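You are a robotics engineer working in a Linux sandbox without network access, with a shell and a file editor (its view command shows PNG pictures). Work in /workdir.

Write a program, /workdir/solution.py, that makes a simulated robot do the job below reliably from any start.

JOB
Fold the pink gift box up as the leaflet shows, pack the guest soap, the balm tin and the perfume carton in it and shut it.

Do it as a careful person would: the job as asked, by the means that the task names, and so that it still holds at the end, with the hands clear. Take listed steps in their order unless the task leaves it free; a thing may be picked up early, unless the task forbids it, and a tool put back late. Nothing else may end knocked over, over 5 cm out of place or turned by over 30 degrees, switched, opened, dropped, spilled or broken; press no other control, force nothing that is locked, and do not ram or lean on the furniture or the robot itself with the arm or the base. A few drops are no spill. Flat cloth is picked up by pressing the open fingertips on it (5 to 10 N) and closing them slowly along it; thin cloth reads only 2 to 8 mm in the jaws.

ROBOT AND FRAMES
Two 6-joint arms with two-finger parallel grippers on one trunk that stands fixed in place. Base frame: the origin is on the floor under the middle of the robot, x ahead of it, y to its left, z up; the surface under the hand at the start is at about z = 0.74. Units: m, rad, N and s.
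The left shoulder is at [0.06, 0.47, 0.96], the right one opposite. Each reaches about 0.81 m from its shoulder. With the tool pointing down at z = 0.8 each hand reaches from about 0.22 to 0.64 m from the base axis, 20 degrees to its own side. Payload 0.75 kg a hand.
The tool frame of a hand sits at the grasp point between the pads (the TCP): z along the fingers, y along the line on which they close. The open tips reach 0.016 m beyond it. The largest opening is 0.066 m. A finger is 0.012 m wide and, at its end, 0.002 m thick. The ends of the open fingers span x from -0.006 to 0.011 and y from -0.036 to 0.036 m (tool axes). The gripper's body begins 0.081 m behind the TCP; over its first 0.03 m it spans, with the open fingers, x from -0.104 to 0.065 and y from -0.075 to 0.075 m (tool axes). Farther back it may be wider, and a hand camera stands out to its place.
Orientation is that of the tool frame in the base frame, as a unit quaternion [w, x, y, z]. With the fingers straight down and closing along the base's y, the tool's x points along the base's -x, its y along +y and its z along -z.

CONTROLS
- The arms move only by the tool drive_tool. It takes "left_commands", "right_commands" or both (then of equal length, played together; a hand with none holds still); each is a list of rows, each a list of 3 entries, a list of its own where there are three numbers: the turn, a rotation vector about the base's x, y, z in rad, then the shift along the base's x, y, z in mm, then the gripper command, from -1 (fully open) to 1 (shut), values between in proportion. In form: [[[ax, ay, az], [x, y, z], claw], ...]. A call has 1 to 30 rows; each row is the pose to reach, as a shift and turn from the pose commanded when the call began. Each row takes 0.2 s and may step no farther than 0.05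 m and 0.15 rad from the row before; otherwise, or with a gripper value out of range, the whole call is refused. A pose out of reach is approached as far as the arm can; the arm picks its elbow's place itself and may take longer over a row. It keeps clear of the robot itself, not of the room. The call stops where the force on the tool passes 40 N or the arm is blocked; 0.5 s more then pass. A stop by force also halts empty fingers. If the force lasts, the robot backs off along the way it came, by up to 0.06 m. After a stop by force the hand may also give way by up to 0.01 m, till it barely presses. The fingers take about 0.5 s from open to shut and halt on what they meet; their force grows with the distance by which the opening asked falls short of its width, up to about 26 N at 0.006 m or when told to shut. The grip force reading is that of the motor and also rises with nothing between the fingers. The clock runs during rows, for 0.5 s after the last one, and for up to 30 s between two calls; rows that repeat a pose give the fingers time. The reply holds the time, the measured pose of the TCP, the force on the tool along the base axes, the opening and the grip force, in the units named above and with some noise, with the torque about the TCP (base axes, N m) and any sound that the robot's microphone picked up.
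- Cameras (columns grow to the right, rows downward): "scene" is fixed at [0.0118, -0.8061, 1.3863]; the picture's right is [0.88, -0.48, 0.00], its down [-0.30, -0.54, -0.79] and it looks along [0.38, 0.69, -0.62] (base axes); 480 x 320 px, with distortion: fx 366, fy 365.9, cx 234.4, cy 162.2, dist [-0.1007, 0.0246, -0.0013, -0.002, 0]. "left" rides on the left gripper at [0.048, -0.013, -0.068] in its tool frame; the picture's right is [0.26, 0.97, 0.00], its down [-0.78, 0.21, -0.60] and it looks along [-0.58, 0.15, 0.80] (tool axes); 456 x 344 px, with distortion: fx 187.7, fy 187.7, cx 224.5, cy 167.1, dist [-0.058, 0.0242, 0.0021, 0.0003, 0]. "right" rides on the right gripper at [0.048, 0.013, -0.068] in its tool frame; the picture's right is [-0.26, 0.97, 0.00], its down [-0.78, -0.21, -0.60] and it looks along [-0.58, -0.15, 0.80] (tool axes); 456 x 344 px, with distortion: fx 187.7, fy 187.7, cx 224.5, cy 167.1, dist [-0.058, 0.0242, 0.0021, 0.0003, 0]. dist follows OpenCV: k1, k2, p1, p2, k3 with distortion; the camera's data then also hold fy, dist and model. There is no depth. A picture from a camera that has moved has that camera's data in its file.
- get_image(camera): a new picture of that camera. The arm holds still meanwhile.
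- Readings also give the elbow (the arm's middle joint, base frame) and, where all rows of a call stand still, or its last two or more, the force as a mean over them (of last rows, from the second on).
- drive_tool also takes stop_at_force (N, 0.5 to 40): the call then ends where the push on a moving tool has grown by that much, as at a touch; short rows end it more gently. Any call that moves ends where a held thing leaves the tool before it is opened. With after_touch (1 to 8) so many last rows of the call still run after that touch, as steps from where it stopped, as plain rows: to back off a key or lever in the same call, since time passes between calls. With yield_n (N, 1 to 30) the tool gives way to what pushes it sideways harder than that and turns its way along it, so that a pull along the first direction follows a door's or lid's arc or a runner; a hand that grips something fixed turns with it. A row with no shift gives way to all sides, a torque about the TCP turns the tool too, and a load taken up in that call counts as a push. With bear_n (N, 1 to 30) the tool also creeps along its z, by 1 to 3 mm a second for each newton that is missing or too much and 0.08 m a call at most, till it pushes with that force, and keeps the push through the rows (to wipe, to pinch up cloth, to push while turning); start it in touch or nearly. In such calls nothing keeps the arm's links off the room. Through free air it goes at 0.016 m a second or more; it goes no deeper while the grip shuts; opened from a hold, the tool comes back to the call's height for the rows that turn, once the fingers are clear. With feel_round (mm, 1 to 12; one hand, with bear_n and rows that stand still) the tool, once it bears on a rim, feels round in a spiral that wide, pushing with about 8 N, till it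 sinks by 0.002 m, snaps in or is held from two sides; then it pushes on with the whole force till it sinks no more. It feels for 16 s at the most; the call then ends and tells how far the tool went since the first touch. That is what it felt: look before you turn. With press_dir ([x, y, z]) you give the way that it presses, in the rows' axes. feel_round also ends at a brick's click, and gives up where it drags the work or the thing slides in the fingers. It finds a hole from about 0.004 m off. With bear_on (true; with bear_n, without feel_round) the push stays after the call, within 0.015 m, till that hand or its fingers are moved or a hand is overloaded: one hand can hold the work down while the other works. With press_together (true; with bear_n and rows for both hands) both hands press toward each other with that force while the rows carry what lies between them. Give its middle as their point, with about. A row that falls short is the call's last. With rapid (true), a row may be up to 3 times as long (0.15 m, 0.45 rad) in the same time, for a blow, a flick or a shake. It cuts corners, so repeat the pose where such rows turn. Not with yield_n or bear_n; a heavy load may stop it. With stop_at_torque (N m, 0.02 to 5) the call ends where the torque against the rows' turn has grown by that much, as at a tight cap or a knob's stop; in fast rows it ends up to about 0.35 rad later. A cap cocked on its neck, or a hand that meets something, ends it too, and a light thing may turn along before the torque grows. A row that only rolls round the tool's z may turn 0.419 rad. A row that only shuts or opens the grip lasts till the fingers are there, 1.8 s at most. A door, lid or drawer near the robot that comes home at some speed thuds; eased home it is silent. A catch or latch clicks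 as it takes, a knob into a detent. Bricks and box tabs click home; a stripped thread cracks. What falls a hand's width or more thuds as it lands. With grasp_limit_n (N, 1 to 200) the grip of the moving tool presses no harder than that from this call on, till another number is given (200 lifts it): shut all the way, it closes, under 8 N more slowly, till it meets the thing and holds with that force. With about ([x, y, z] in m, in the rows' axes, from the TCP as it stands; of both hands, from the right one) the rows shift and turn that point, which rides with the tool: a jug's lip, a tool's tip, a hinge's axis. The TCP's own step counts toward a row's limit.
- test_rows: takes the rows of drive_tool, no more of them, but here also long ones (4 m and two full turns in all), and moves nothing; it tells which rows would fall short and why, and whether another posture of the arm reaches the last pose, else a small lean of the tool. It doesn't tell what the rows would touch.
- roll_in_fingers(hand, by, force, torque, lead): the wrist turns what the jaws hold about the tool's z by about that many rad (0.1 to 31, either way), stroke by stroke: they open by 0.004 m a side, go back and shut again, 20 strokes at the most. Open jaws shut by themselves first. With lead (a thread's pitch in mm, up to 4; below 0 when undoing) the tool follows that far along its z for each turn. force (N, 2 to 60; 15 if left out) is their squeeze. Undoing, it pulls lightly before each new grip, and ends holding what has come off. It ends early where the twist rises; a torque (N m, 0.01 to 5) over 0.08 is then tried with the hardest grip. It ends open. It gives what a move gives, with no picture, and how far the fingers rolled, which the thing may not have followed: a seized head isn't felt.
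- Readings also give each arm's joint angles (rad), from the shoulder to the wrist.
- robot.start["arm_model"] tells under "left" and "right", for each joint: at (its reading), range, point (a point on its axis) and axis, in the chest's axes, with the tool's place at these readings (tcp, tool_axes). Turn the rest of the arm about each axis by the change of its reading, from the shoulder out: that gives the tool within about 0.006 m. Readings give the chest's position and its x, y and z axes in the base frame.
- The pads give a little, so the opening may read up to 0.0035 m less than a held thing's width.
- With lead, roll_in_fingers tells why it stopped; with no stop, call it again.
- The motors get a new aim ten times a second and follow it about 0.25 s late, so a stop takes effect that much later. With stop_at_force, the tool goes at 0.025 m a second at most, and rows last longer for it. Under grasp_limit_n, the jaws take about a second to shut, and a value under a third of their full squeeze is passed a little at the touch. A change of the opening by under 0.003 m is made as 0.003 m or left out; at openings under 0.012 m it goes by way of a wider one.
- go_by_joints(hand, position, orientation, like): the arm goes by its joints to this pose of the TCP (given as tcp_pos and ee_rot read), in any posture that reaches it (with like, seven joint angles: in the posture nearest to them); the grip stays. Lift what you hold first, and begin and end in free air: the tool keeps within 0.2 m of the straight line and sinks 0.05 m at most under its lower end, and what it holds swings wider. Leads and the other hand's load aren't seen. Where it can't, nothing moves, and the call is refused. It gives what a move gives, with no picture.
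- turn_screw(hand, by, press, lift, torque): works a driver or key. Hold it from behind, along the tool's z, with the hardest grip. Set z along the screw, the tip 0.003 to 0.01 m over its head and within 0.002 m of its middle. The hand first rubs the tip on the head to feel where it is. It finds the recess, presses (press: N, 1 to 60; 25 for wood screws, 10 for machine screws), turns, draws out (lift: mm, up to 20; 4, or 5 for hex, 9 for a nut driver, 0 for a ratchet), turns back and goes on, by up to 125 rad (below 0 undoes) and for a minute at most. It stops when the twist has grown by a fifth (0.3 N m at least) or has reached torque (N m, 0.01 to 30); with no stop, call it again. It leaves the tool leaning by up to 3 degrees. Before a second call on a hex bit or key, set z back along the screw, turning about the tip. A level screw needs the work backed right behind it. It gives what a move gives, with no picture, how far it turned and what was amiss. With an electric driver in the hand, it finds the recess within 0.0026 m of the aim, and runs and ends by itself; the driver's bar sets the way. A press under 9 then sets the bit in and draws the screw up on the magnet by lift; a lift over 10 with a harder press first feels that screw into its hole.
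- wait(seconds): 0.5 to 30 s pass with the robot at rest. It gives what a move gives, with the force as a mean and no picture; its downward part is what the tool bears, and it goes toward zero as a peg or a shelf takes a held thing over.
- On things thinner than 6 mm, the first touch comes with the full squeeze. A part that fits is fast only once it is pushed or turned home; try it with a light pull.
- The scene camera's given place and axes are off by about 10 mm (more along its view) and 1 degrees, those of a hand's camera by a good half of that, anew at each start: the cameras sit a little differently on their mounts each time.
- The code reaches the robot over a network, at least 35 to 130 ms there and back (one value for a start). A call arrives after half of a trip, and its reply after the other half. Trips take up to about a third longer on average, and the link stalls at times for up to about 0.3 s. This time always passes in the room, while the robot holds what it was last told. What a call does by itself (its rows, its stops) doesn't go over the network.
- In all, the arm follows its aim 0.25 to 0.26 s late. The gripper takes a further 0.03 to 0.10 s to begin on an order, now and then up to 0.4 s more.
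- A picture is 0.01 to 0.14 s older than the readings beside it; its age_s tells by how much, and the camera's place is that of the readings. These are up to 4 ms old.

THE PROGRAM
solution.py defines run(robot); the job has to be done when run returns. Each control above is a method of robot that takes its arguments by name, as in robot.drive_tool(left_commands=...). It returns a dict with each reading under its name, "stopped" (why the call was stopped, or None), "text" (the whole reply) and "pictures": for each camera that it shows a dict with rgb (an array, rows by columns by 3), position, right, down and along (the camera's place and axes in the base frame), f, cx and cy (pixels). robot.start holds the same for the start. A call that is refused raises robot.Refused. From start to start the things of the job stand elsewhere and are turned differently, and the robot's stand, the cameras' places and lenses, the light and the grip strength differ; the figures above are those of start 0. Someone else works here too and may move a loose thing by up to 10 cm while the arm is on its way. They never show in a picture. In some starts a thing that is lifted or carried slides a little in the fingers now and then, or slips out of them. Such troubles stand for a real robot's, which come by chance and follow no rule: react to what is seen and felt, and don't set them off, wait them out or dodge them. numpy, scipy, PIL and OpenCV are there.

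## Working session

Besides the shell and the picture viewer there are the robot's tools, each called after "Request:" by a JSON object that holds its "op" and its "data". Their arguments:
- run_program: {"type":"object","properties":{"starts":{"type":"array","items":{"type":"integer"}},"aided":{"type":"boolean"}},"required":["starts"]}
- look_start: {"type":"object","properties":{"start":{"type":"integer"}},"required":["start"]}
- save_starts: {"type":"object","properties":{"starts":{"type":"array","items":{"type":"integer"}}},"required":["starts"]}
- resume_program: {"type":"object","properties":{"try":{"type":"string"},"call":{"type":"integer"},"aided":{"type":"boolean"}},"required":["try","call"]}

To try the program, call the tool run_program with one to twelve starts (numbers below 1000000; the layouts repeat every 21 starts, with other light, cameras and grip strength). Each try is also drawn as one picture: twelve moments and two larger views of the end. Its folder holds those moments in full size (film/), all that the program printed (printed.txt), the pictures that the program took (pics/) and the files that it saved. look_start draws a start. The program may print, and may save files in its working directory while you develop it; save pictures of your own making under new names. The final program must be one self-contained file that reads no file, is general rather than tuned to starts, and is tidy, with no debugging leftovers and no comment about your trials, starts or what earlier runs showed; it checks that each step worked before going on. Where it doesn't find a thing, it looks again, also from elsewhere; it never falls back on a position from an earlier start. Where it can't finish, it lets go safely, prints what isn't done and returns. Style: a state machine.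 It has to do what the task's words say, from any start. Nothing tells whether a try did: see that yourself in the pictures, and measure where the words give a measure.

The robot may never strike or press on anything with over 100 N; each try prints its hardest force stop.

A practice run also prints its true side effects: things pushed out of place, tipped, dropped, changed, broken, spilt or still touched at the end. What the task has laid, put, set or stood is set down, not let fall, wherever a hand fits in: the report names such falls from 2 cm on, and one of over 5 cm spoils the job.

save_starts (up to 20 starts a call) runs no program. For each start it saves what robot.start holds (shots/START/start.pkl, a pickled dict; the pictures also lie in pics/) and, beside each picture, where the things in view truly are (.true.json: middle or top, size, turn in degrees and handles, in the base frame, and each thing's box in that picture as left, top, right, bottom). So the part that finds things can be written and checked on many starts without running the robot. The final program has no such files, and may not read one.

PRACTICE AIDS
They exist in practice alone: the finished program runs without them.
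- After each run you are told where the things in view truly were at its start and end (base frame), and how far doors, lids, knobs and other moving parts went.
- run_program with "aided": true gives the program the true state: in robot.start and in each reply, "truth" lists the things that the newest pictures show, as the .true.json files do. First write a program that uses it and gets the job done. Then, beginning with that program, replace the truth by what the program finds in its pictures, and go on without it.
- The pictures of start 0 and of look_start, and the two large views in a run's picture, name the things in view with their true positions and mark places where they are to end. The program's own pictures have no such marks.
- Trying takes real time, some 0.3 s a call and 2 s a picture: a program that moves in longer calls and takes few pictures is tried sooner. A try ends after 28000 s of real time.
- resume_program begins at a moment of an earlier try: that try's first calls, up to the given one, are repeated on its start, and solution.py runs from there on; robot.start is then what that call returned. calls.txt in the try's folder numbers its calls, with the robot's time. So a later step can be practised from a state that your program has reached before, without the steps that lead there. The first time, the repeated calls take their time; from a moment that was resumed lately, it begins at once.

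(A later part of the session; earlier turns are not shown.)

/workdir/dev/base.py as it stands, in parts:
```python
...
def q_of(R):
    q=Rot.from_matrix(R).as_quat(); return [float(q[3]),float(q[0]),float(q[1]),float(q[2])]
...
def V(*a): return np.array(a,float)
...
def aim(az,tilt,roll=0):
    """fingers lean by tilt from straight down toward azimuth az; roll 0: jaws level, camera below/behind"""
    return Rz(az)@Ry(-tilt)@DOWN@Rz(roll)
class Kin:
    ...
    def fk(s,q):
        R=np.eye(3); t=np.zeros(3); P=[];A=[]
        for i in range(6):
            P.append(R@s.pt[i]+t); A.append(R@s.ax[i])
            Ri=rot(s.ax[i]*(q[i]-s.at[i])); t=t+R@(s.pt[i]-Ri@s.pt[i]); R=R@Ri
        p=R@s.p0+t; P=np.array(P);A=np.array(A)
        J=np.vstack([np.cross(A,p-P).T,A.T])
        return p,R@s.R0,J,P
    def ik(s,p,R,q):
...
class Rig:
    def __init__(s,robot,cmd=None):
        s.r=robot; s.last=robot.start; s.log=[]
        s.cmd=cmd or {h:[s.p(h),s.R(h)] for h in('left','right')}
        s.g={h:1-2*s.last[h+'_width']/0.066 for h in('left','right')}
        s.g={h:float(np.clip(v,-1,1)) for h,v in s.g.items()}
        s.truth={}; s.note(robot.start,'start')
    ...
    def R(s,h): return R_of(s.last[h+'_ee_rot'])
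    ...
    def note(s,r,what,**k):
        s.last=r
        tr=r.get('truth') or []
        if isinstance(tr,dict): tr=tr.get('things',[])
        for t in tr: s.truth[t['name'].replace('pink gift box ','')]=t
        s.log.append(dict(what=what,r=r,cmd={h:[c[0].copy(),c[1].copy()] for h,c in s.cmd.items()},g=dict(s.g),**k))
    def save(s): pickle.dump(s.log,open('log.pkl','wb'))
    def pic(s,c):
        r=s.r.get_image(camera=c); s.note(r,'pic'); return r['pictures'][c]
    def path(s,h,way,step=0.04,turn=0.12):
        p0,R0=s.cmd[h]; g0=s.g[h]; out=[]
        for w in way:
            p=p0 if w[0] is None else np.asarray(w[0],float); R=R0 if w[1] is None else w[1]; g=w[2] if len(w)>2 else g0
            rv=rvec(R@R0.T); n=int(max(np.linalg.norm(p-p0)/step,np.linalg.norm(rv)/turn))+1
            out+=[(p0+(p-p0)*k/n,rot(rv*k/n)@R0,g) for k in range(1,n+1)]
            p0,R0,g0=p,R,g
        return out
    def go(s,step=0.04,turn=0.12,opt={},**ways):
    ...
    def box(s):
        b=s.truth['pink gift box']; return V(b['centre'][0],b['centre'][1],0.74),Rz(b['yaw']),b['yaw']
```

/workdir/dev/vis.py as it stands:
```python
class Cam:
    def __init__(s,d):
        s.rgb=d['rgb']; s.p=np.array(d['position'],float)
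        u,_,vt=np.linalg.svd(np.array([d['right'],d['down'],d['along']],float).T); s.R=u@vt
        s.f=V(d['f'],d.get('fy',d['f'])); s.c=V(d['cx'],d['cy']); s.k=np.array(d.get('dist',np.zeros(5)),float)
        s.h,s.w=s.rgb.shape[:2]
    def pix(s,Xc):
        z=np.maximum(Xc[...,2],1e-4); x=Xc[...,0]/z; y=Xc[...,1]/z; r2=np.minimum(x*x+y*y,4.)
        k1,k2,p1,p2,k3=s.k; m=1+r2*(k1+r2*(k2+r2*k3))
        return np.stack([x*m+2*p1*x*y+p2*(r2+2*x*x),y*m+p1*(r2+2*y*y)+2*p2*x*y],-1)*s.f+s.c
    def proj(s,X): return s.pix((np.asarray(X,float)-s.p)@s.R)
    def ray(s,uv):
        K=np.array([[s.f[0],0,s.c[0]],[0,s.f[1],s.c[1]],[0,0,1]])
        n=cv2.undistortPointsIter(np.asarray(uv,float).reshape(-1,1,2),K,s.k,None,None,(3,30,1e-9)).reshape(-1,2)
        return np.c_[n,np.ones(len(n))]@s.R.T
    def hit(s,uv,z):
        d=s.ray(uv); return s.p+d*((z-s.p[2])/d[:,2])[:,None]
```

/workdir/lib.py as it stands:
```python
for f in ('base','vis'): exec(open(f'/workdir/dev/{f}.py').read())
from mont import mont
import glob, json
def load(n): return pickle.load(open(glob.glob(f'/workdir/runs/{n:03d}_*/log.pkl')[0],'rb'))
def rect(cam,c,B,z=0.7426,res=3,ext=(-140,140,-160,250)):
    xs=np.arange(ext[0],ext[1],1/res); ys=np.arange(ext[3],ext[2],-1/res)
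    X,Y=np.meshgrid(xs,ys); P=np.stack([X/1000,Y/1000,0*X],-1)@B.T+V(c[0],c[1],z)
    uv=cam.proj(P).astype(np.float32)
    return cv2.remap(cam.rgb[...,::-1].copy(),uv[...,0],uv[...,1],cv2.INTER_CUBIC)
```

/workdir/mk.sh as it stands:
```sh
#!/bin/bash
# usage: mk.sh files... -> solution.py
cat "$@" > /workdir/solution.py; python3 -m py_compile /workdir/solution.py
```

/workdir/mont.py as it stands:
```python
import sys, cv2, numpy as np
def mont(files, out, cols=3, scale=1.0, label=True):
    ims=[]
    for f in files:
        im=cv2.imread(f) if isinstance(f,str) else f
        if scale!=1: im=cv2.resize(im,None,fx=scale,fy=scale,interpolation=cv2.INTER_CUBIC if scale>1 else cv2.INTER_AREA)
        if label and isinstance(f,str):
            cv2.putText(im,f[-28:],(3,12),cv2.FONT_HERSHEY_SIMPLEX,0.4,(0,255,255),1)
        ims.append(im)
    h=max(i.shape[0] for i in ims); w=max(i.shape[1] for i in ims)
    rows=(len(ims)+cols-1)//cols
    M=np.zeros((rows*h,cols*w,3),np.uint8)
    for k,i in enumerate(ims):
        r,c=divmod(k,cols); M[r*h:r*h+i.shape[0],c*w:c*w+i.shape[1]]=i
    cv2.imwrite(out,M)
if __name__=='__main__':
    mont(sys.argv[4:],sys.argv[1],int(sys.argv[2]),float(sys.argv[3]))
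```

```bash
cd /workdir; python3 - <<'E'
from lib import *
np.set_printoptions(precision=1,suppress=True,linewidth=200)
ix=[0,1,3,4,5,6];h='right'
L=load(8); K=Kin(L[0]['r']['arm_model'][h],V(0,0,0.96))
rows=[]
for l in L:
    if 'qc' not in l: continue
    r=l['r']; q=np.array(r[h+'_joint angles'])[ix]; p,R,J,_=K.fk(q); tau=J.T@np.r_[r[h+'_wrist_force'],r[h+'_torque']]
    rows.append((l['j'],l['qc'],q,tau))
for k in range(0,len(rows),9):
    j=rows[k][0]; print(j,'lag',np.array([(r[1]-r[2])[j] for r in rows[k:k+9]])*1000,'tau',np.array([r[3][j] for r in rows[k:k+9]])*10,'others',(rows[k+8][1]-rows[k+8][2])*1000)
E
```

```text
0 lag [ 3.4  6.4  4.4  4.4  1.4  4.4  0.4 -0.6  0.4] tau [-1.1 -0.8 -1.4  0.9  0.6  0.5 -4.2  2.6  2.5] others [ 0.4 -7.9 -8.4  2.  -3.6 -0.9]
1 lag [-33.9 -23.9 -11.9  -3.9  -1.9  -2.9  -2.9 -12.9 -22.9] tau [18.  12.9  2.3 -3.1 -4.1 -7.2  5.6  5.2 18.2] others [  0.4 -22.9  -8.4   4.   -3.6  -5.9]
2 lag [-16.4  -6.4   3.6  -2.4  -1.4  -1.4  -2.4 -10.4 -15.4] tau [ 12.8 -11.8 -18.9 -21.2 -19.9 -24.2 -23.2  15.3  11.3] others [  0.4 -22.9 -15.4  -3.    0.4   1.1]
3 lag [-6.  3.  8.  8. -1.  8.  6. -6.  4.] tau [ 0.9 -1.  -2.3 -1.4 -0.8 -2.2 -1.   0.9 -0.2] others [  0.4 -22.9 -11.4   4.    0.4  -5.9]
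4 lag [-6.6  1.4  5.4 -0.6  7.4  4.4  5.4 -7.6 -1.6] tau [-4.3 -1.5  1.5  0.6 -1.5 -0.2 -5.5  3.3 -2.8] others [  1.4 -22.9  -9.4   1.   -1.6   1.1]
5 lag [-5.9  7.1  3.1  4.1 -3.9  5.1  3.1 -6.9  3.1] tau [ 0.6 -0.4 -0.2 -0.1  0.2 -0.3 -0.4  0.8  0.4] others [  1.4 -22.9  -4.4  -5.   -3.6   3.1]
0 lag [ 0.4  1.4 -0.6  2.4  1.4  1.4  2.4 -4.6 -3.6] tau [ 1.8  2.2 -2.8  0.7 -3.2 -4.4  2.8 -2.1  2.3] others [ -3.6  -9.9  -6.4   7.6   1.1 -10.2]
1 lag [-37.9 -24.9 -14.9  -4.9  -2.9  -6.9  -7.9 -19.9 -29.9] tau [ 13.4   9.6   5.9 -11.7 -12.7  -6.1  -7.5   0.3  13. ] others [ -0.6 -29.9  -6.4  -6.4  -3.9   6.8]
2 lag [ -8.4   0.6  -2.4   0.6  -3.4   1.6   4.6  -7.4 -15.4] tau [  3.6 -21.7 -23.9 -16.9 -22.2 -19.3 -18.    3.7  17.8] others [ -0.6 -29.9 -15.4   4.6  -3.9  -3.2]
3 lag [-0.4  5.6  4.6  1.6  4.6  6.6  7.6  1.6  0.6] tau [ 0.3  0.1 -0.1 -0.6  0.3 -0.3 -0.6  1.3  0.6] others [ -0.6 -29.9 -10.4   0.6  -3.9  -7.2]
4 lag [-10.9  -1.9  -2.9   2.1  -0.9   3.1   4.1  -6.9  -3.9] tau [-0.2 -1.5  4.1 -0.5  1.5 -1.3 -8.7 -0.7 -3.8] others [ -0.6 -29.9 -10.4  -2.4  -3.9   3.8]
5 lag [-8.2 -0.2  3.8 -4.2  6.8 -4.2 -2.2  4.8 -5.2] tau [-0.1 -0.   0.5 -0.2 -0.5 -0.5 -0.4 -0.5  0.2] others [ -0.6 -29.9 -10.4   4.6  -2.9  -5.2]
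```

```bash
cd /workdir
cat > dev/e5.py <<'E'
def run(robot):
    g=Rig(robot); c,B,yaw=g.box(); ix=[0,1,3,4,5,6]; rs=np.random.RandomState(1)
    K={h:Kin(robot.start['arm_model'][h],V(0,0,0.96)) for h in('left','right')}
    def home(h):
        sg=1 if h=='left' else -1; p=V(0.25,sg*0.36,1.02);R=aim(-sg*30,10)
        r=robot.go_by_joints(hand=h,position=p.tolist(),orientation=q_of(R)); g.cmd[h]=[p,R]; g.note(r,'joints')
    home('left');home('right'); g.pic('scene')
    for h,sg in(('right',-1),('left',1)):
        n=0
        while n<14:
            p=c+V(rs.uniform(-0.03,0.12),sg*rs.uniform(-0.03,0.13),rs.uniform(0.07,0.16)); R=aim(-sg*rs.uniform(20,100),rs.uniform(0,35),rs.uniform(-100,100))
            q=np.array(g.last[h+'_joint angles'])[ix]; ok=True
            for pp,RR,_ in g.path(h,[(p,R)]):
                q,e=K[h].ik(pp,RR,q); ok&=e<1e-4 and q[4]>0.35 and q[2]>0.5 and abs(q[5])<2.7
            cp=p+R@V(0.048,0,-0.068); al=R@V(-0.35,0,0.93); hit=cp+al*(0.74-cp[2])/al[2]
            if not ok or np.linalg.norm(hit-c-V(0.03,0,0))>0.09: continue
            n+=1
            g.go(**{h:(p,R,-1)}); g.log[-1]['qc']=q; g.log[-1]['h']=h; g.pic(h)
            q=q+rs.choice([-1,1],6)*V(.04,.05,.05,.08,.08,.08); pp,RR,_,_=K[h].fk(q)
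            g.go(**{h:(pp,RR,-1)},step=0.012); g.log[-1]['qc']=q; g.log[-1]['h']=h; g.pic(h)
        g.go(**{h:(V(0.25,sg*0.36,1.02),aim(-sg*30,10),-1)})
    g.save()
E
./mk.sh dev/base.py dev/e5.py
```

```text
(no output)
```

Request:
{"op": "run_program", "data": {"starts": [4,13,7], "aided": true}}

```text
start 4: the program crashed; ended at 4 s after 3 calls; force stops 0; side effects: none; picture: runs/009_start4/film.png
truly, at the start (base frame, m): pink gift box middle [0.335, -0.02, 0.741], turned -82.0 degrees; guest soap middle [0.371, 0.145, 0.749], turned 83.0 degrees; pink gift box inside top [0.337, -0.02, 0.743], turned -82.0 degrees; balm tin middle [0.466, 0.21, 0.749], turned -129.0 degrees; perfume carton middle [0.295, -0.228, 0.75], turned -50.0 degrees; pink gift box right side middle [0.351, -0.126, 0.741], turned to 0.0 degrees (shut 90.0, open 0.0); pink gift box right back ear middle [0.427, -0.114, 0.741], turned to 0.0 degrees (shut 90.0, open 0.0); pink gift box right front ear middle [0.273, -0.137, 0.741], turned to -0.0 degrees (shut 90.0, open 0.0); pink gift box right lid wing middle [0.5, -0.093, 0.741], turned to 0.0 degrees (shut 90.0, open 0.0); pink gift box back wall middle [0.412, -0.009, 0.741], turned to -0.0 degrees (shut 90.0, open 0.0); pink gift box front wall middle [0.259, -0.031, 0.741], turned to -0.0 degrees (shut 90.0, open 0.0); pink gift box left back ear middle [0.395, 0.097, 0.741], turned to 0.0 degrees (shut 90.0, open 0.0); pink gift box lid middle [0.483, 0.002, 0.741], turned to -0.0 degrees (shut 90.0, open 0.0); pink gift box wall top middle [0.235, -0.035, 0.741], turned to -0.0 degrees (shut 90.0, open 0.0); pink gift box left side middle [0.32, 0.086, 0.741], turned to 0.0 degrees (shut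 90.0, open 0.0); pink gift box inner wall middle [0.212, -0.038, 0.741], turned to 0.0 degrees (shut 90.0, open 0.0)
truly, at the end (base frame, m): pink gift box middle [0.335, -0.02, 0.741], turned -82.0 degrees; guest soap middle [0.371, 0.145, 0.749], turned 83.0 degrees; pink gift box inside top [0.337, -0.02, 0.743], turned -82.0 degrees; balm tin middle [0.466, 0.21, 0.749], turned -129.0 degrees; perfume carton middle [0.295, -0.228, 0.75], turned -50.0 degrees; pink gift box right front ear middle [0.273, -0.137, 0.741], turned to -0.0 degrees (shut 90.0, open 0.0); pink gift box right side middle [0.351, -0.126, 0.741], turned to 0.0 degrees (shut 90.0, open 0.0); pink gift box left side middle [0.32, 0.086, 0.741], turned to 0.0 degrees (shut 90.0, open 0.0); pink gift box left front ear middle [0.242, 0.074, 0.741], turned to -0.0 degrees (shut 90.0, open 0.0); pink gift box left back ear middle [0.395, 0.097, 0.741], turned to 0.0 degrees (shut 90.0, open 0.0); pink gift box right back ear middle [0.427, -0.114, 0.741], turned to 0.0 degrees (shut 90.0, open 0.0); pink gift box inner wall middle [0.212, -0.038, 0.741], turned to 0.0 degrees (shut 90.0, open 0.0); pink gift box wall top middle [0.235, -0.035, 0.741], turned to -0.0 degrees (shut 90.0, open 0.0); pink gift box front wall middle [0.259, -0.031, 0.741], turned to -0.0 degrees (shut 90.0, open 0.0); pink gift box left lid wing middle [0.471, 0.098, 0.741], turned to 0.0 degrees (shut 90.0, open 0.0)
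truly, parts that move: pink gift box right side turns from 90 (shut) to 0 (open) degrees: 0 at the start, 0 to 0 on the way, 0 at the end; pink gift box right back ear turns from 90 (shut) to 0 (open) degrees: 0 at the start, 0 to 0 on the way, 0 at the end; pink gift box right front ear turns from 90 (shut) to 0 (open) degrees: -0 at the start, -0 to -0 on the way, -0 at the end; pink gift box right lid wing turns from 90 (shut) to 0 (open) degrees: 0 at the start, 0 to 0 on the way, 0 at the end; pink gift box back wall turns from 90 (shut) to 0 (open) degrees: -0 at the start, -0 to -0 on the way, -0 at the end; pink gift box front wall turns from 90 (shut) to 0 (open) degrees: -0 at the start, -0 to -0 on the way, -0 at the end; pink gift box left back ear turns from 90 (shut) to 0 (open) degrees: 0 at the start, 0 to 0 on the way, 0 at the end; pink gift box lid turns from 90 (shut) to 0 (open) degrees: -0 at the start, -0 to -0 on the way, -0 at the end
Traceback (most recent call last):
  File "solution.py", line 107, in run
    q=np.array(g.last[h+'_joint angles'])[ix]; ok=True
               ~~~~~~^^^^^^^^^^^^^^^^^^^
KeyError: 'right_joint angles'

start 13: the program crashed; ended at 4 s after 3 calls; force stops 0; side effects: none; picture: runs/009_start13/film.png
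truly, at the start (base frame, m): pink gift box middle [0.314, -0.008, 0.741], turned -85.0 degrees; guest soap middle [0.447, 0.28, 0.749], turned -50.0 degrees; pink gift box inside top [0.316, -0.008, 0.743], turned -85.0 degrees; balm tin middle [0.615, 0.125, 0.749], turned 126.0 degrees; perfume carton middle [0.336, -0.278, 0.75], turned -123.0 degrees; pink gift box right side middle [0.323, -0.114, 0.741], turned to 0.0 degrees (shut 90.0, open 0.0); pink gift box right back ear middle [0.399, -0.108, 0.741], turned to 0.0 degrees (shut 90.0, open 0.0); pink gift box right front ear middle [0.245, -0.121, 0.741], turned to -0.0 degrees (shut 90.0, open 0.0); pink gift box left side middle [0.305, 0.099, 0.741], turned to 0.0 degrees (shut 90.0, open 0.0); pink gift box right lid wing middle [0.473, -0.091, 0.741], turned to 0.0 degrees (shut 90.0, open 0.0); pink gift box back wall middle [0.391, -0.001, 0.741], turned to -0.0 degrees (shut 90.0, open 0.0); pink gift box left back ear middle [0.381, 0.105, 0.741], turned to 0.0 degrees (shut 90.0, open 0.0); pink gift box front wall middle [0.237, -0.014, 0.741], turned to -0.0 degrees (shut 90.0, open 0.0); pink gift box wall top middle [0.213, -0.016, 0.741], turned to -0.0 degrees (shut 90.0, open 0.0); pink gift box left front ear middle [0.226, 0.092, 0.741], turned to -0.0 degrees (shut 90.0, open 0.0); pink gift box inner wall middle [0.19, -0.018, 0.741], turned to -0.0 degrees (shut 90.0, open 0.0)
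truly, at the end (base frame, m): pink gift box middle [0.314, -0.008, 0.741], turned -85.0 degrees; guest soap middle [0.447, 0.28, 0.749], turned -50.0 degrees; pink gift box inside top [0.316, -0.008, 0.743], turned -85.0 degrees; balm tin middle [0.615, 0.125, 0.749], turned 126.0 degrees; perfume carton middle [0.336, -0.278, 0.75], turned -123.0 degrees; pink gift box right front ear middle [0.245, -0.121, 0.741], turned to -0.0 degrees (shut 90.0, open 0.0); pink gift box right side middle [0.323, -0.114, 0.741], turned to 0.0 degrees (shut 90.0, open 0.0); pink gift box left side middle [0.305, 0.099, 0.741], turned to 0.0 degrees (shut 90.0, open 0.0); pink gift box left front ear middle [0.226, 0.092, 0.741], turned to -0.0 degrees (shut 90.0, open 0.0); pink gift box left back ear middle [0.381, 0.105, 0.741], turned to 0.0 degrees (shut 90.0, open 0.0); pink gift box right back ear middle [0.399, -0.108, 0.741], turned to 0.0 degrees (shut 90.0, open 0.0); pink gift box left lid wing middle [0.457, 0.102, 0.741], turned to 0.0 degrees (shut 90.0, open 0.0); pink gift box wall top middle [0.213, -0.016, 0.741], turned to -0.0 degrees (shut 90.0, open 0.0); pink gift box right lid wing middle [0.473, -0.091, 0.741], turned to 0.0 degrees (shut 90.0, open 0.0); pink gift box front wall middle [0.237, -0.014, 0.741], turned to -0.0 degrees (shut 90.0, open 0.0); pink gift box inner wall middle [0.19, -0.018, 0.741], turned to -0.0 degrees (shut 90.0, open 0.0)
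truly, parts that move: pink gift box right side turns from 90 (shut) to 0 (open) degrees: 0 at the start, 0 to 0 on the way, 0 at the end; pink gift box right back ear turns from 90 (shut) to 0 (open) degrees: 0 at the start, 0 to 0 on the way, 0 at the end; pink gift box right front ear turns from 90 (shut) to 0 (open) degrees: -0 at the start, -0 to -0 on the way, -0 at the end; pink gift box left side turns from 90 (shut) to 0 (open) degrees: 0 at the start, 0 to 0 on the way, 0 at the end; pink gift box right lid wing turns from 90 (shut) to 0 (open) degrees: 0 at the start, 0 to 0 on the way, 0 at the end; pink gift box back wall turns from 90 (shut) to 0 (open) degrees: -0 at the start, -0 to -0 on the way, -0 at the end; pink gift box left back ear turns from 90 (shut) to 0 (open) degrees: 0 at the start, 0 to 0 on the way, 0 at the end; pink gift box front wall turns from 90 (shut) to 0 (open) degrees: -0 at the start, -0 to -0 on the way, -0 at the end
Traceback (most recent call last):
  File "solution.py", line 107, in run
    q=np.array(g.last[h+'_joint angles'])[ix]; ok=True
               ~~~~~~^^^^^^^^^^^^^^^^^^^
KeyError: 'right_joint angles'

start 7: the program crashed; ended at 3 s after 3 calls; force stops 0; side effects: none; picture: runs/009_start7/film.png
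truly, at the start (base frame, m): pink gift box middle [0.358, -0.003, 0.741], turned -103.0 degrees; guest soap middle [0.497, 0.285, 0.749], turned 79.0 degrees; pink gift box inside top [0.36, -0.003, 0.743], turned -103.0 degrees; balm tin middle [0.397, 0.256, 0.749], turned 164.0 degrees; perfume carton middle [0.477, -0.241, 0.75], turned -8.0 degrees; pink gift box right side middle [0.335, -0.108, 0.741], turned to 0.0 degrees (shut 90.0, open 0.0); pink gift box right back ear middle [0.41, -0.124, 0.741], turned to 0.0 degrees (shut 90.0, open 0.0); pink gift box right front ear middle [0.258, -0.09, 0.741], turned to -0.0 degrees (shut 90.0, open 0.0); pink gift box back wall middle [0.434, -0.02, 0.741], turned to -0.0 degrees (shut 90.0, open 0.0); pink gift box front wall middle [0.283, 0.014, 0.741], turned to -0.0 degrees (shut 90.0, open 0.0); pink gift box wall top middle [0.26, 0.019, 0.741], turned to -0.0 degrees (shut 90.0, open 0.0); pink gift box right lid wing middle [0.485, -0.13, 0.741], turned to 0.0 degrees (shut 90.0, open 0.0); pink gift box inner wall middle [0.237, 0.024, 0.741], turned to 0.0 degrees (shut 90.0, open 0.0); pink gift box lid middle [0.504, -0.035, 0.741], turned to -0.0 degrees (shut 90.0, open 0.0); pink gift box left side middle [0.382, 0.102, 0.741], turned to 0.0 degrees (shut 90.0, open 0.0); pink gift box left back ear middle [0.456, 0.085, 0.741], turned to 0.0 degrees (shut 90.0, open 0.0)
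truly, at the end (base frame, m): pink gift box middle [0.358, -0.003, 0.741], turned -103.0 degrees; guest soap middle [0.497, 0.285, 0.749], turned 79.0 degrees; pink gift box inside top [0.36, -0.003, 0.743], turned -103.0 degrees; balm tin middle [0.397, 0.256, 0.749], turned 164.0 degrees; perfume carton middle [0.477, -0.241, 0.75], turned -8.0 degrees; pink gift box left front ear middle [0.305, 0.119, 0.741], turned to -0.0 degrees (shut 90.0, open 0.0); pink gift box right side middle [0.335, -0.108, 0.741], turned to 0.0 degrees (shut 90.0, open 0.0); pink gift box right front ear middle [0.258, -0.09, 0.741], turned to -0.0 degrees (shut 90.0, open 0.0); pink gift box right back ear middle [0.41, -0.124, 0.741], turned to 0.0 degrees (shut 90.0, open 0.0); pink gift box left side middle [0.382, 0.102, 0.741], turned to 0.0 degrees (shut 90.0, open 0.0); pink gift box right lid wing middle [0.485, -0.13, 0.741], turned to 0.0 degrees (shut 90.0, open 0.0); pink gift box inner wall middle [0.237, 0.024, 0.741], turned to 0.0 degrees (shut 90.0, open 0.0); pink gift box wall top middle [0.26, 0.019, 0.741], turned to -0.0 degrees (shut 90.0, open 0.0); pink gift box left back ear middle [0.456, 0.085, 0.741], turned to 0.0 degrees (shut 90.0, open 0.0); pink gift box front wall middle [0.283, 0.014, 0.741], turned to -0.0 degrees (shut 90.0, open 0.0)
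truly, parts that move: pink gift box right side turns from 90 (shut) to 0 (open) degrees: 0 at the start, 0 to 0 on the way, 0 at the end; pink gift box right back ear turns from 90 (shut) to 0 (open) degrees: 0 at the start, 0 to 0 on the way, 0 at the end; pink gift box right front ear turns from 90 (shut) to 0 (open) degrees: -0 at the start, -0 to -0 on the way, -0 at the end; pink gift box back wall turns from 90 (shut) to 0 (open) degrees: -0 at the start, -0 to -0 on the way, -0 at the end; pink gift box front wall turns from 90 (shut) to 0 (open) degrees: -0 at the start, -0 to -0 on the way, -0 at the end; pink gift box wall top turns from 90 (shut) to 0 (open) degrees: -0 at the start, -0 to -0 on the way, -0 at the end; pink gift box right lid wing turns from 90 (shut) to 0 (open) degrees: 0 at the start, 0 to 0 on the way, 0 at the end; pink gift box inner wall turns from 90 (shut) to 0 (open) degrees: 0 at the start, 0 to 0 on the way, 0 at the end
Traceback (most recent call last):
  File "solution.py", line 107, in run
    q=np.array(g.last[h+'_joint angles'])[ix]; ok=True
               ~~~~~~^^^^^^^^^^^^^^^^^^^
KeyError: 'right_joint angles'
```

```bash
cd /workdir; python3 - <<'E'
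from lib import *
L=load(8)
for l in L[1:3]: print(l['what'],list(l['r'].keys()))
L=load(7)
for l in L: 
    if l['what'] in('pic','wait'): print(l['what'],list(l['r'].keys())); 
E
sed -i 's/        s.last=r$/        s.last={**s.last,**r}/' dev/base.py
cat > dev/main.py <<'E'
def run(robot):
    g=Rig(robot)
    try: main(g,robot)
    finally: g.save()
E
sed -i 's/^def run(robot):/def main(g,robot):/; s/g=Rig(robot); //' dev/e5.py; ./mk.sh dev/base.py dev/e5.py dev/main.py
```

```text
go ['stopped', 'text', 'clock', 'left_tcp_pos', 'left_ee_rot', 'left_wrist_force', 'left_torque', 'left_width', 'left_finger_force', 'left_joint angles', 'left_elbow', 'right_tcp_pos', 'right_ee_rot', 'right_wrist_force', 'right_torque', 'right_width', 'right_finger_force', 'right_joint angles', 'right_elbow', "left joints allow a turn about the tool's z of", 'chest position', 'chest axes', 'truth', 'pictures']
joints ['stopped', 'text', 'clock', 'left_tcp_pos', 'left_ee_rot', 'left_wrist_force', 'left_torque', 'left_width', 'left_finger_force', 'left_joint angles', 'left_elbow', 'right_tcp_pos', 'right_ee_rot', 'right_wrist_force', 'right_torque', 'right_width', 'right_finger_force', 'right_joint angles', 'right_elbow', 'chest position', 'chest axes', 'truth', 'pictures']
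pic ['stopped', 'text', 'taken', 'truth', 'pictures']
pic ['stopped', 'text', 'taken', 'truth', 'pictures']
pic ['stopped', 'text', 'taken', 'truth', 'pictures']
pic ['stopped', 'text', 'taken', 'truth', 'pictures']
pic ['stopped', 'text', 'taken', 'truth', 'pictures']
wait ['stopped', 'text', 'clock', 'left_tcp_pos', 'left_ee_rot', 'left_wrist_force', 'left_mean force', 'left_torque', 'left_width', 'left_finger_force', 'left_joint angles', 'left_elbow', 'right_tcp_pos', 'right_ee_rot', 'right_wrist_force', 'right_mean force', 'right_torque', 'right_width', 'right_finger_force', 'right_joint angles', 'right_elbow', 'chest position', 'chest axes', 'stops so far', 'truth', 'pictures']
wait ['stopped', 'text', 'clock', 'left_tcp_pos', 'left_ee_rot', 'left_wrist_force', 'left_mean force', 'left_torque', 'left_width', 'left_finger_force', 'left_joint angles', 'left_elbow', 'right_tcp_pos', 'right_ee_rot', 'right_wrist_force', 'right_mean force', 'right_torque', 'right_width', 'right_finger_force', 'right_joint angles', 'right_elbow', 'chest position', 'chest axes', 'stops so far', 'truth', 'pictures']
wait ['stopped', 'text', 'clock', 'left_tcp_pos', 'left_ee_rot', 'left_wrist_force', 'left_mean force', 'left_torque', 'left_width', 'left_finger_force', 'left_joint angles', 'left_elbow', 'right_tcp_pos', 'right_ee_rot', 'right_wrist_force', 'right_mean force', 'right_torque', 'right_width', 'right_finger_force', 'right_joint angles', 'right_elbow', 'chest position', 'chest axes', 'stops so far', 'truth', 'pictures']
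```

Request:
{"op": "run_program", "data": {"starts": [4,13,7], "aided": true}}

```text
start 4: the program ran to its end; ended at 138 s after 117 calls; force stops 0; side effects: none; picture: runs/010_start4/film.png
truly, at the start (base frame, m): pink gift box middle [0.335, -0.02, 0.741], turned -82.0 degrees; guest soap middle [0.371, 0.145, 0.749], turned 83.0 degrees; pink gift box inside top [0.337, -0.02, 0.743], turned -82.0 degrees; balm tin middle [0.466, 0.21, 0.749], turned -129.0 degrees; perfume carton middle [0.295, -0.228, 0.75], turned -50.0 degrees; pink gift box right side middle [0.351, -0.126, 0.741], turned to 0.0 degrees (shut 90.0, open 0.0); pink gift box right back ear middle [0.427, -0.114, 0.741], turned to 0.0 degrees (shut 90.0, open 0.0); pink gift box right front ear middle [0.273, -0.137, 0.741], turned to -0.0 degrees (shut 90.0, open 0.0); pink gift box right lid wing middle [0.5, -0.093, 0.741], turned to 0.0 degrees (shut 90.0, open 0.0); pink gift box back wall middle [0.412, -0.009, 0.741], turned to -0.0 degrees (shut 90.0, open 0.0); pink gift box front wall middle [0.259, -0.031, 0.741], turned to -0.0 degrees (shut 90.0, open 0.0); pink gift box left back ear middle [0.395, 0.097, 0.741], turned to 0.0 degrees (shut 90.0, open 0.0); pink gift box lid middle [0.483, 0.002, 0.741], turned to -0.0 degrees (shut 90.0, open 0.0); pink gift box wall top middle [0.235, -0.035, 0.741], turned to -0.0 degrees (shut 90.0, open 0.0); pink gift box left side middle [0.32, 0.086, 0.741], turned to 0.0 degrees (shut 90.0, open 0.0); pink gift box inner wall middle [0.212, -0.038, 0.741], turned to 0.0 degrees (shut 90.0, open 0.0)
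truly, at the end (base frame, m): pink gift box middle [0.335, -0.02, 0.742], turned -81.0 degrees; guest soap middle [0.371, 0.145, 0.749], turned 83.0 degrees; pink gift box inside top [0.337, -0.019, 0.743], turned -81.0 degrees; balm tin middle [0.466, 0.21, 0.749], turned -129.0 degrees; perfume carton middle [0.295, -0.228, 0.75], turned -50.0 degrees; pink gift box right front ear middle [0.273, -0.137, 0.741], turned to 0.0 degrees (shut 90.0, open 0.0); pink gift box right side middle [0.351, -0.126, 0.742], turned to -0.0 degrees (shut 90.0, open 0.0); pink gift box left side middle [0.319, 0.086, 0.742], turned to 0.0 degrees (shut 90.0, open 0.0); pink gift box left front ear middle [0.241, 0.074, 0.742], turned to 0.0 degrees (shut 90.0, open 0.0); pink gift box right back ear middle [0.427, -0.114, 0.742], turned to 0.0 degrees (shut 90.0, open 0.0); pink gift box left back ear middle [0.395, 0.097, 0.742], turned to 0.0 degrees (shut 90.0, open 0.0); pink gift box inner wall middle [0.212, -0.038, 0.742], turned to 0.0 degrees (shut 90.0, open 0.0); pink gift box wall top middle [0.235, -0.035, 0.742], turned to 0.0 degrees (shut 90.0, open 0.0); pink gift box front wall middle [0.259, -0.031, 0.742], turned to 0.0 degrees (shut 90.0, open 0.0); pink gift box left lid wing middle [0.471, 0.099, 0.742], turned to 0.0 degrees (shut 90.0, open 0.0)
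truly, parts that move: pink gift box right side turns from 90 (shut) to 0 (open) degrees: 0 at the start, 0 to 0 on the way, -0 at the end; pink gift box right back ear turns from 90 (shut) to 0 (open) degrees: 0 at the start, 0 to 0 on the way, 0 at the end; pink gift box right front ear turns from 90 (shut) to 0 (open) degrees: -0 at the start, -0 to -0 on the way, 0 at the end; pink gift box right lid wing turns from 90 (shut) to 0 (open) degrees: 0 at the start, 0 to 0 on the way, 0 at the end; pink gift box back wall turns from 90 (shut) to 0 (open) degrees: -0 at the start, -0 to -0 on the way, -0 at the end; pink gift box front wall turns from 90 (shut) to 0 (open) degrees: -0 at the start, -0 to -0 on the way, 0 at the end; pink gift box left back ear turns from 90 (shut) to 0 (open) degrees: 0 at the start, 0 to 0 on the way, 0 at the end; pink gift box lid turns from 90 (shut) to 0 (open) degrees: -0 at the start, -0 to -0 on the way, 0 at the end

start 13: the program ran to its end; ended at 139 s after 117 calls; force stops 0; side effects: none; picture: runs/010_start13/film.png
truly, at the start (base frame, m): pink gift box middle [0.314, -0.008, 0.741], turned -85.0 degrees; guest soap middle [0.447, 0.28, 0.749], turned -50.0 degrees; pink gift box inside top [0.316, -0.008, 0.743], turned -85.0 degrees; balm tin middle [0.615, 0.125, 0.749], turned 126.0 degrees; perfume carton middle [0.336, -0.278, 0.75], turned -123.0 degrees; pink gift box right side middle [0.323, -0.114, 0.741], turned to 0.0 degrees (shut 90.0, open 0.0); pink gift box right back ear middle [0.399, -0.108, 0.741], turned to 0.0 degrees (shut 90.0, open 0.0); pink gift box right front ear middle [0.245, -0.121, 0.741], turned to -0.0 degrees (shut 90.0, open 0.0); pink gift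 box left side middle [0.305, 0.099, 0.741], turned to 0.0 degrees (shut 90.0, open 0.0); pink gift box right lid wing middle [0.473, -0.091, 0.741], turned to 0.0 degrees (shut 90.0, open 0.0); pink gift box back wall middle [0.391, -0.001, 0.741], turned to -0.0 degrees (shut 90.0, open 0.0); pink gift box left back ear middle [0.381, 0.105, 0.741], turned to 0.0 degrees (shut 90.0, open 0.0); pink gift box front wall middle [0.237, -0.014, 0.741], turned to -0.0 degrees (shut 90.0, open 0.0); pink gift box wall top middle [0.213, -0.016, 0.741], turned to -0.0 degrees (shut 90.0, open 0.0); pink gift box left front ear middle [0.226, 0.092, 0.741], turned to -0.0 degrees (shut 90.0, open 0.0); pink gift box inner wall middle [0.19, -0.018, 0.741], turned to -0.0 degrees (shut 90.0, open 0.0)
truly, at the end (base frame, m): pink gift box middle [0.314, -0.008, 0.741], turned -85.0 degrees; guest soap middle [0.447, 0.28, 0.749], turned -50.0 degrees; pink gift box inside top [0.316, -0.008, 0.743], turned -85.0 degrees; balm tin middle [0.615, 0.125, 0.749], turned 126.0 degrees; perfume carton middle [0.336, -0.278, 0.75], turned -123.0 degrees; pink gift box right front ear middle [0.245, -0.121, 0.741], turned to -0.0 degrees (shut 90.0, open 0.0); pink gift box right side middle [0.323, -0.114, 0.741], turned to 0.0 degrees (shut 90.0, open 0.0); pink gift box left side middle [0.305, 0.099, 0.741], turned to 0.0 degrees (shut 90.0, open 0.0); pink gift box left front ear middle [0.226, 0.092, 0.741], turned to -0.0 degrees (shut 90.0, open 0.0); pink gift box left back ear middle [0.381, 0.105, 0.741], turned to 0.0 degrees (shut 90.0, open 0.0); pink gift box right back ear middle [0.399, -0.108, 0.741], turned to 0.0 degrees (shut 90.0, open 0.0); pink gift box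 left lid wing middle [0.457, 0.102, 0.741], turned to 0.0 degrees (shut 90.0, open 0.0); pink gift box wall top middle [0.213, -0.016, 0.741], turned to -0.0 degrees (shut 90.0, open 0.0); pink gift box front wall middle [0.237, -0.014, 0.741], turned to -0.0 degrees (shut 90.0, open 0.0); pink gift box right lid wing middle [0.473, -0.091, 0.741], turned to 0.0 degrees (shut 90.0, open 0.0); pink gift box inner wall middle [0.19, -0.018, 0.741], turned to -0.0 degrees (shut 90.0, open 0.0)
truly, parts that move: pink gift box right side turns from 90 (shut) to 0 (open) degrees: 0 at the start, 0 to 0 on the way, 0 at the end; pink gift box right back ear turns from 90 (shut) to 0 (open) degrees: 0 at the start, 0 to 0 on the way, 0 at the end; pink gift box right front ear turns from 90 (shut) to 0 (open) degrees: -0 at the start, -0 to -0 on the way, -0 at the end; pink gift box left side turns from 90 (shut) to 0 (open) degrees: 0 at the start, 0 to 0 on the way, 0 at the end; pink gift box right lid wing turns from 90 (shut) to 0 (open) degrees: 0 at the start, 0 to 0 on the way, 0 at the end; pink gift box back wall turns from 90 (shut) to 0 (open) degrees: -0 at the start, -0 to -0 on the way, -0 at the end; pink gift box left back ear turns from 90 (shut) to 0 (open) degrees: 0 at the start, 0 to 0 on the way, 0 at the end; pink gift box front wall turns from 90 (shut) to 0 (open) degrees: -0 at the start, -0 to -0 on the way, -0 at the end

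start 7: the program ran to its end; ended at 127 s after 117 calls; force stops 0; side effects: none; picture: runs/010_start7/film.png
truly, at the start (base frame, m): pink gift box middle [0.358, -0.003, 0.741], turned -103.0 degrees; guest soap middle [0.497, 0.285, 0.749], turned 79.0 degrees; pink gift box inside top [0.36, -0.003, 0.743], turned -103.0 degrees; balm tin middle [0.397, 0.256, 0.749], turned 164.0 degrees; perfume carton middle [0.477, -0.241, 0.75], turned -8.0 degrees; pink gift box right side middle [0.335, -0.108, 0.741], turned to 0.0 degrees (shut 90.0, open 0.0); pink gift box right back ear middle [0.41, -0.124, 0.741], turned to 0.0 degrees (shut 90.0, open 0.0); pink gift box right front ear middle [0.258, -0.09, 0.741], turned to -0.0 degrees (shut 90.0, open 0.0); pink gift box back wall middle [0.434, -0.02, 0.741], turned to -0.0 degrees (shut 90.0, open 0.0); pink gift box front wall middle [0.283, 0.014, 0.741], turned to -0.0 degrees (shut 90.0, open 0.0); pink gift box wall top middle [0.26, 0.019, 0.741], turned to -0.0 degrees (shut 90.0, open 0.0); pink gift box right lid wing middle [0.485, -0.13, 0.741], turned to 0.0 degrees (shut 90.0, open 0.0); pink gift box inner wall middle [0.237, 0.024, 0.741], turned to 0.0 degrees (shut 90.0, open 0.0); pink gift box lid middle [0.504, -0.035, 0.741], turned to -0.0 degrees (shut 90.0, open 0.0); pink gift box left side middle [0.382, 0.102, 0.741], turned to 0.0 degrees (shut 90.0, open 0.0); pink gift box left back ear middle [0.456, 0.085, 0.741], turned to 0.0 degrees (shut 90.0, open 0.0)
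truly, at the end (base frame, m): pink gift box middle [0.358, -0.003, 0.741], turned -103.0 degrees; guest soap middle [0.497, 0.285, 0.749], turned 79.0 degrees; pink gift box inside top [0.36, -0.003, 0.743], turned -103.0 degrees; balm tin middle [0.397, 0.256, 0.749], turned 164.0 degrees; perfume carton middle [0.477, -0.241, 0.75], turned -8.0 degrees; pink gift box left front ear middle [0.305, 0.119, 0.741], turned to -0.0 degrees (shut 90.0, open 0.0); pink gift box right side middle [0.335, -0.108, 0.741], turned to 0.0 degrees (shut 90.0, open 0.0); pink gift box right front ear middle [0.258, -0.09, 0.741], turned to -0.0 degrees (shut 90.0, open 0.0); pink gift box right back ear middle [0.41, -0.124, 0.741], turned to 0.0 degrees (shut 90.0, open 0.0); pink gift box left side middle [0.382, 0.102, 0.741], turned to 0.0 degrees (shut 90.0, open 0.0); pink gift box right lid wing middle [0.485, -0.13, 0.741], turned to 0.0 degrees (shut 90.0, open 0.0); pink gift box inner wall middle [0.237, 0.024, 0.741], turned to 0.0 degrees (shut 90.0, open 0.0); pink gift box wall top middle [0.26, 0.019, 0.741], turned to -0.0 degrees (shut 90.0, open 0.0); pink gift box left back ear middle [0.456, 0.085, 0.741], turned to 0.0 degrees (shut 90.0, open 0.0); pink gift box front wall middle [0.283, 0.014, 0.741], turned to -0.0 degrees (shut 90.0, open 0.0)
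truly, parts that move: pink gift box right side turns from 90 (shut) to 0 (open) degrees: 0 at the start, 0 to 0 on the way, 0 at the end; pink gift box right back ear turns from 90 (shut) to 0 (open) degrees: 0 at the start, 0 to 0 on the way, 0 at the end; pink gift box right front ear turns from 90 (shut) to 0 (open) degrees: -0 at the start, -0 to -0 on the way, -0 at the end; pink gift box back wall turns from 90 (shut) to 0 (open) degrees: -0 at the start, -0 to -0 on the way, -0 at the end; pink gift box front wall turns from 90 (shut) to 0 (open) degrees: -0 at the start, -0 to -0 on the way, -0 at the end; pink gift box wall top turns from 90 (shut) to 0 (open) degrees: -0 at the start, -0 to -0 on the way, -0 at the end; pink gift box right lid wing turns from 90 (shut) to 0 (open) degrees: 0 at the start, 0 to 0 on the way, 0 at the end; pink gift box inner wall turns from 90 (shut) to 0 (open) degrees: 0 at the start, 0 to 0 on the way, 0 at the end
```

```bash
cd /workdir; ls runs; python3 - <<'E'
from lib import *
np.set_printoptions(precision=1,suppress=True,linewidth=200)
ix=[0,1,3,4,5,6]
for st in (4,13,7):
    L=pickle.load(open(f'runs/010_start{st}/log.pkl','rb'))
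    for h in('right','left'):
        K=Kin(L[0]['r']['arm_model'][h],V(0,0,0.96)); rows=[];qp=None
        for l in L:
            if l.get('h')!=h: continue
            q=np.array(l['r'][h+'_joint angles'])[ix]; p,R,J,P=K.fk(q)
            r=lambda X,j: np.cross(X-P[j],V(0,0,-1))@J[3:,j]
            G=[0]+[ (r(P[2],1)*0.6 if j==1 else 0)+(r(P[4],j)*0.8 if j<3 else 0)+r(p-0.12*R[:,2],j)*1.0 for j in range(1,6)]
            if qp is not None: rows.append((np.sign(q-qp)*(np.abs(q-qp)>0.01),(l['qc']-q)*1000,G))
            qp=q
        A=np.array(rows); out=[]
        for j in range(6):
            m=A[:,0,j]!=0; s=A[m,0,j]; y=A[m,1,j]
            out.append(f"[{y[s<0].mean():.0f}±{y[s<0].std():.1f} {y[s>0].mean():.0f}±{y[s>0].std():.1f}]")
            if j in(1,2,4):
                X=np.c_[np.ones(m.sum()),s,A[m,2,j],A[m,2,j]*s]; k=np.linalg.lstsq(X,y,rcond=None)[0]; out[-1]+=f"{k}({np.std(X@k-y):.1f})"
        print(st,h,*out)
E
```

```text
003_start6
004_start6
005_start4
006_start4
007_start4
008_start4
009_start13
009_start4
009_start7
010_start13
010_start4
010_start7
4 right [-3±2.5 2±2.5] [-25±12.3 -4±2.2][-6.9 14.7 -8.1 -4.6](9.2) [-17±4.7 -5±7.7][ 17.    2.6 -58.    3.5](6.3) [-5±4.8 7±5.7] [-3±4.8 5±3.4][  2.3   3.2 -84.5  56.8](4.2) [-4±8.0 4±4.9]
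4 left [-1±1.9 2±3.0] [-30±9.0 -5±2.0][  9.8  -7.1 -28.7  20.9](5.5) [-17±5.9 -0±4.7][-32.   15.5  48.5 -13.2](5.1) [-5±3.5 4±6.3] [-5±5.4 3±6.4][   2.3    3.  -211.7   -0.2](5.6) [-3±5.7 7±6.2]
13 right [-2±2.5 2±3.4] [-26±11.2 -5±2.4][-12.3  17.6  -3.2  -7.5](8.5) [-16±4.7 -2±8.2][ 18.3  21.2 -58.7 -33.4](6.3) [-4±6.5 5±3.9] [-3±7.3 4±5.4][   4.     3.4 -345.1 -142.8](6.2) [-4±6.9 5±4.2]
13 left [-3±1.9 2±2.7] [-29±9.3 -3±4.5][  8.9  -5.2 -28.   20.7](6.6) [-20±7.5 1±5.4][-16.8  22.8  14.4 -25. ](6.5) [-4±2.6 5±6.1] [-6±5.4 8±6.4][  2.6   4.4 -62.1 162.4](5.6) [-5±6.4 3±5.1]
7 right [-2±1.4 1±2.5] [-28±13.4 -6±1.6][  1.4  -2.8 -18.1  13.9](9.9) [-15±4.4 -4±7.6][  8.4  20.7 -38.3 -33. ](5.9) [-1±3.2 3±5.0] [-3±5.6 5±4.6][   3.4    3.2 -217.9    9.7](4.8) [-5±5.2 3±3.7]
7 left [-2±1.8 3±1.5] [-33±3.2 -3±0.9][ -5.2  -0.1 -13.3  16.1](1.7) [-18±6.0 -2±6.6][-21.2 -11.5  24.8  41.7](6.1) [-5±3.2 3±4.9] [-5±5.6 5±4.7][  2.3   2.3 -89.1 141.2](4.8) [-4±4.3 5±3.6]
```

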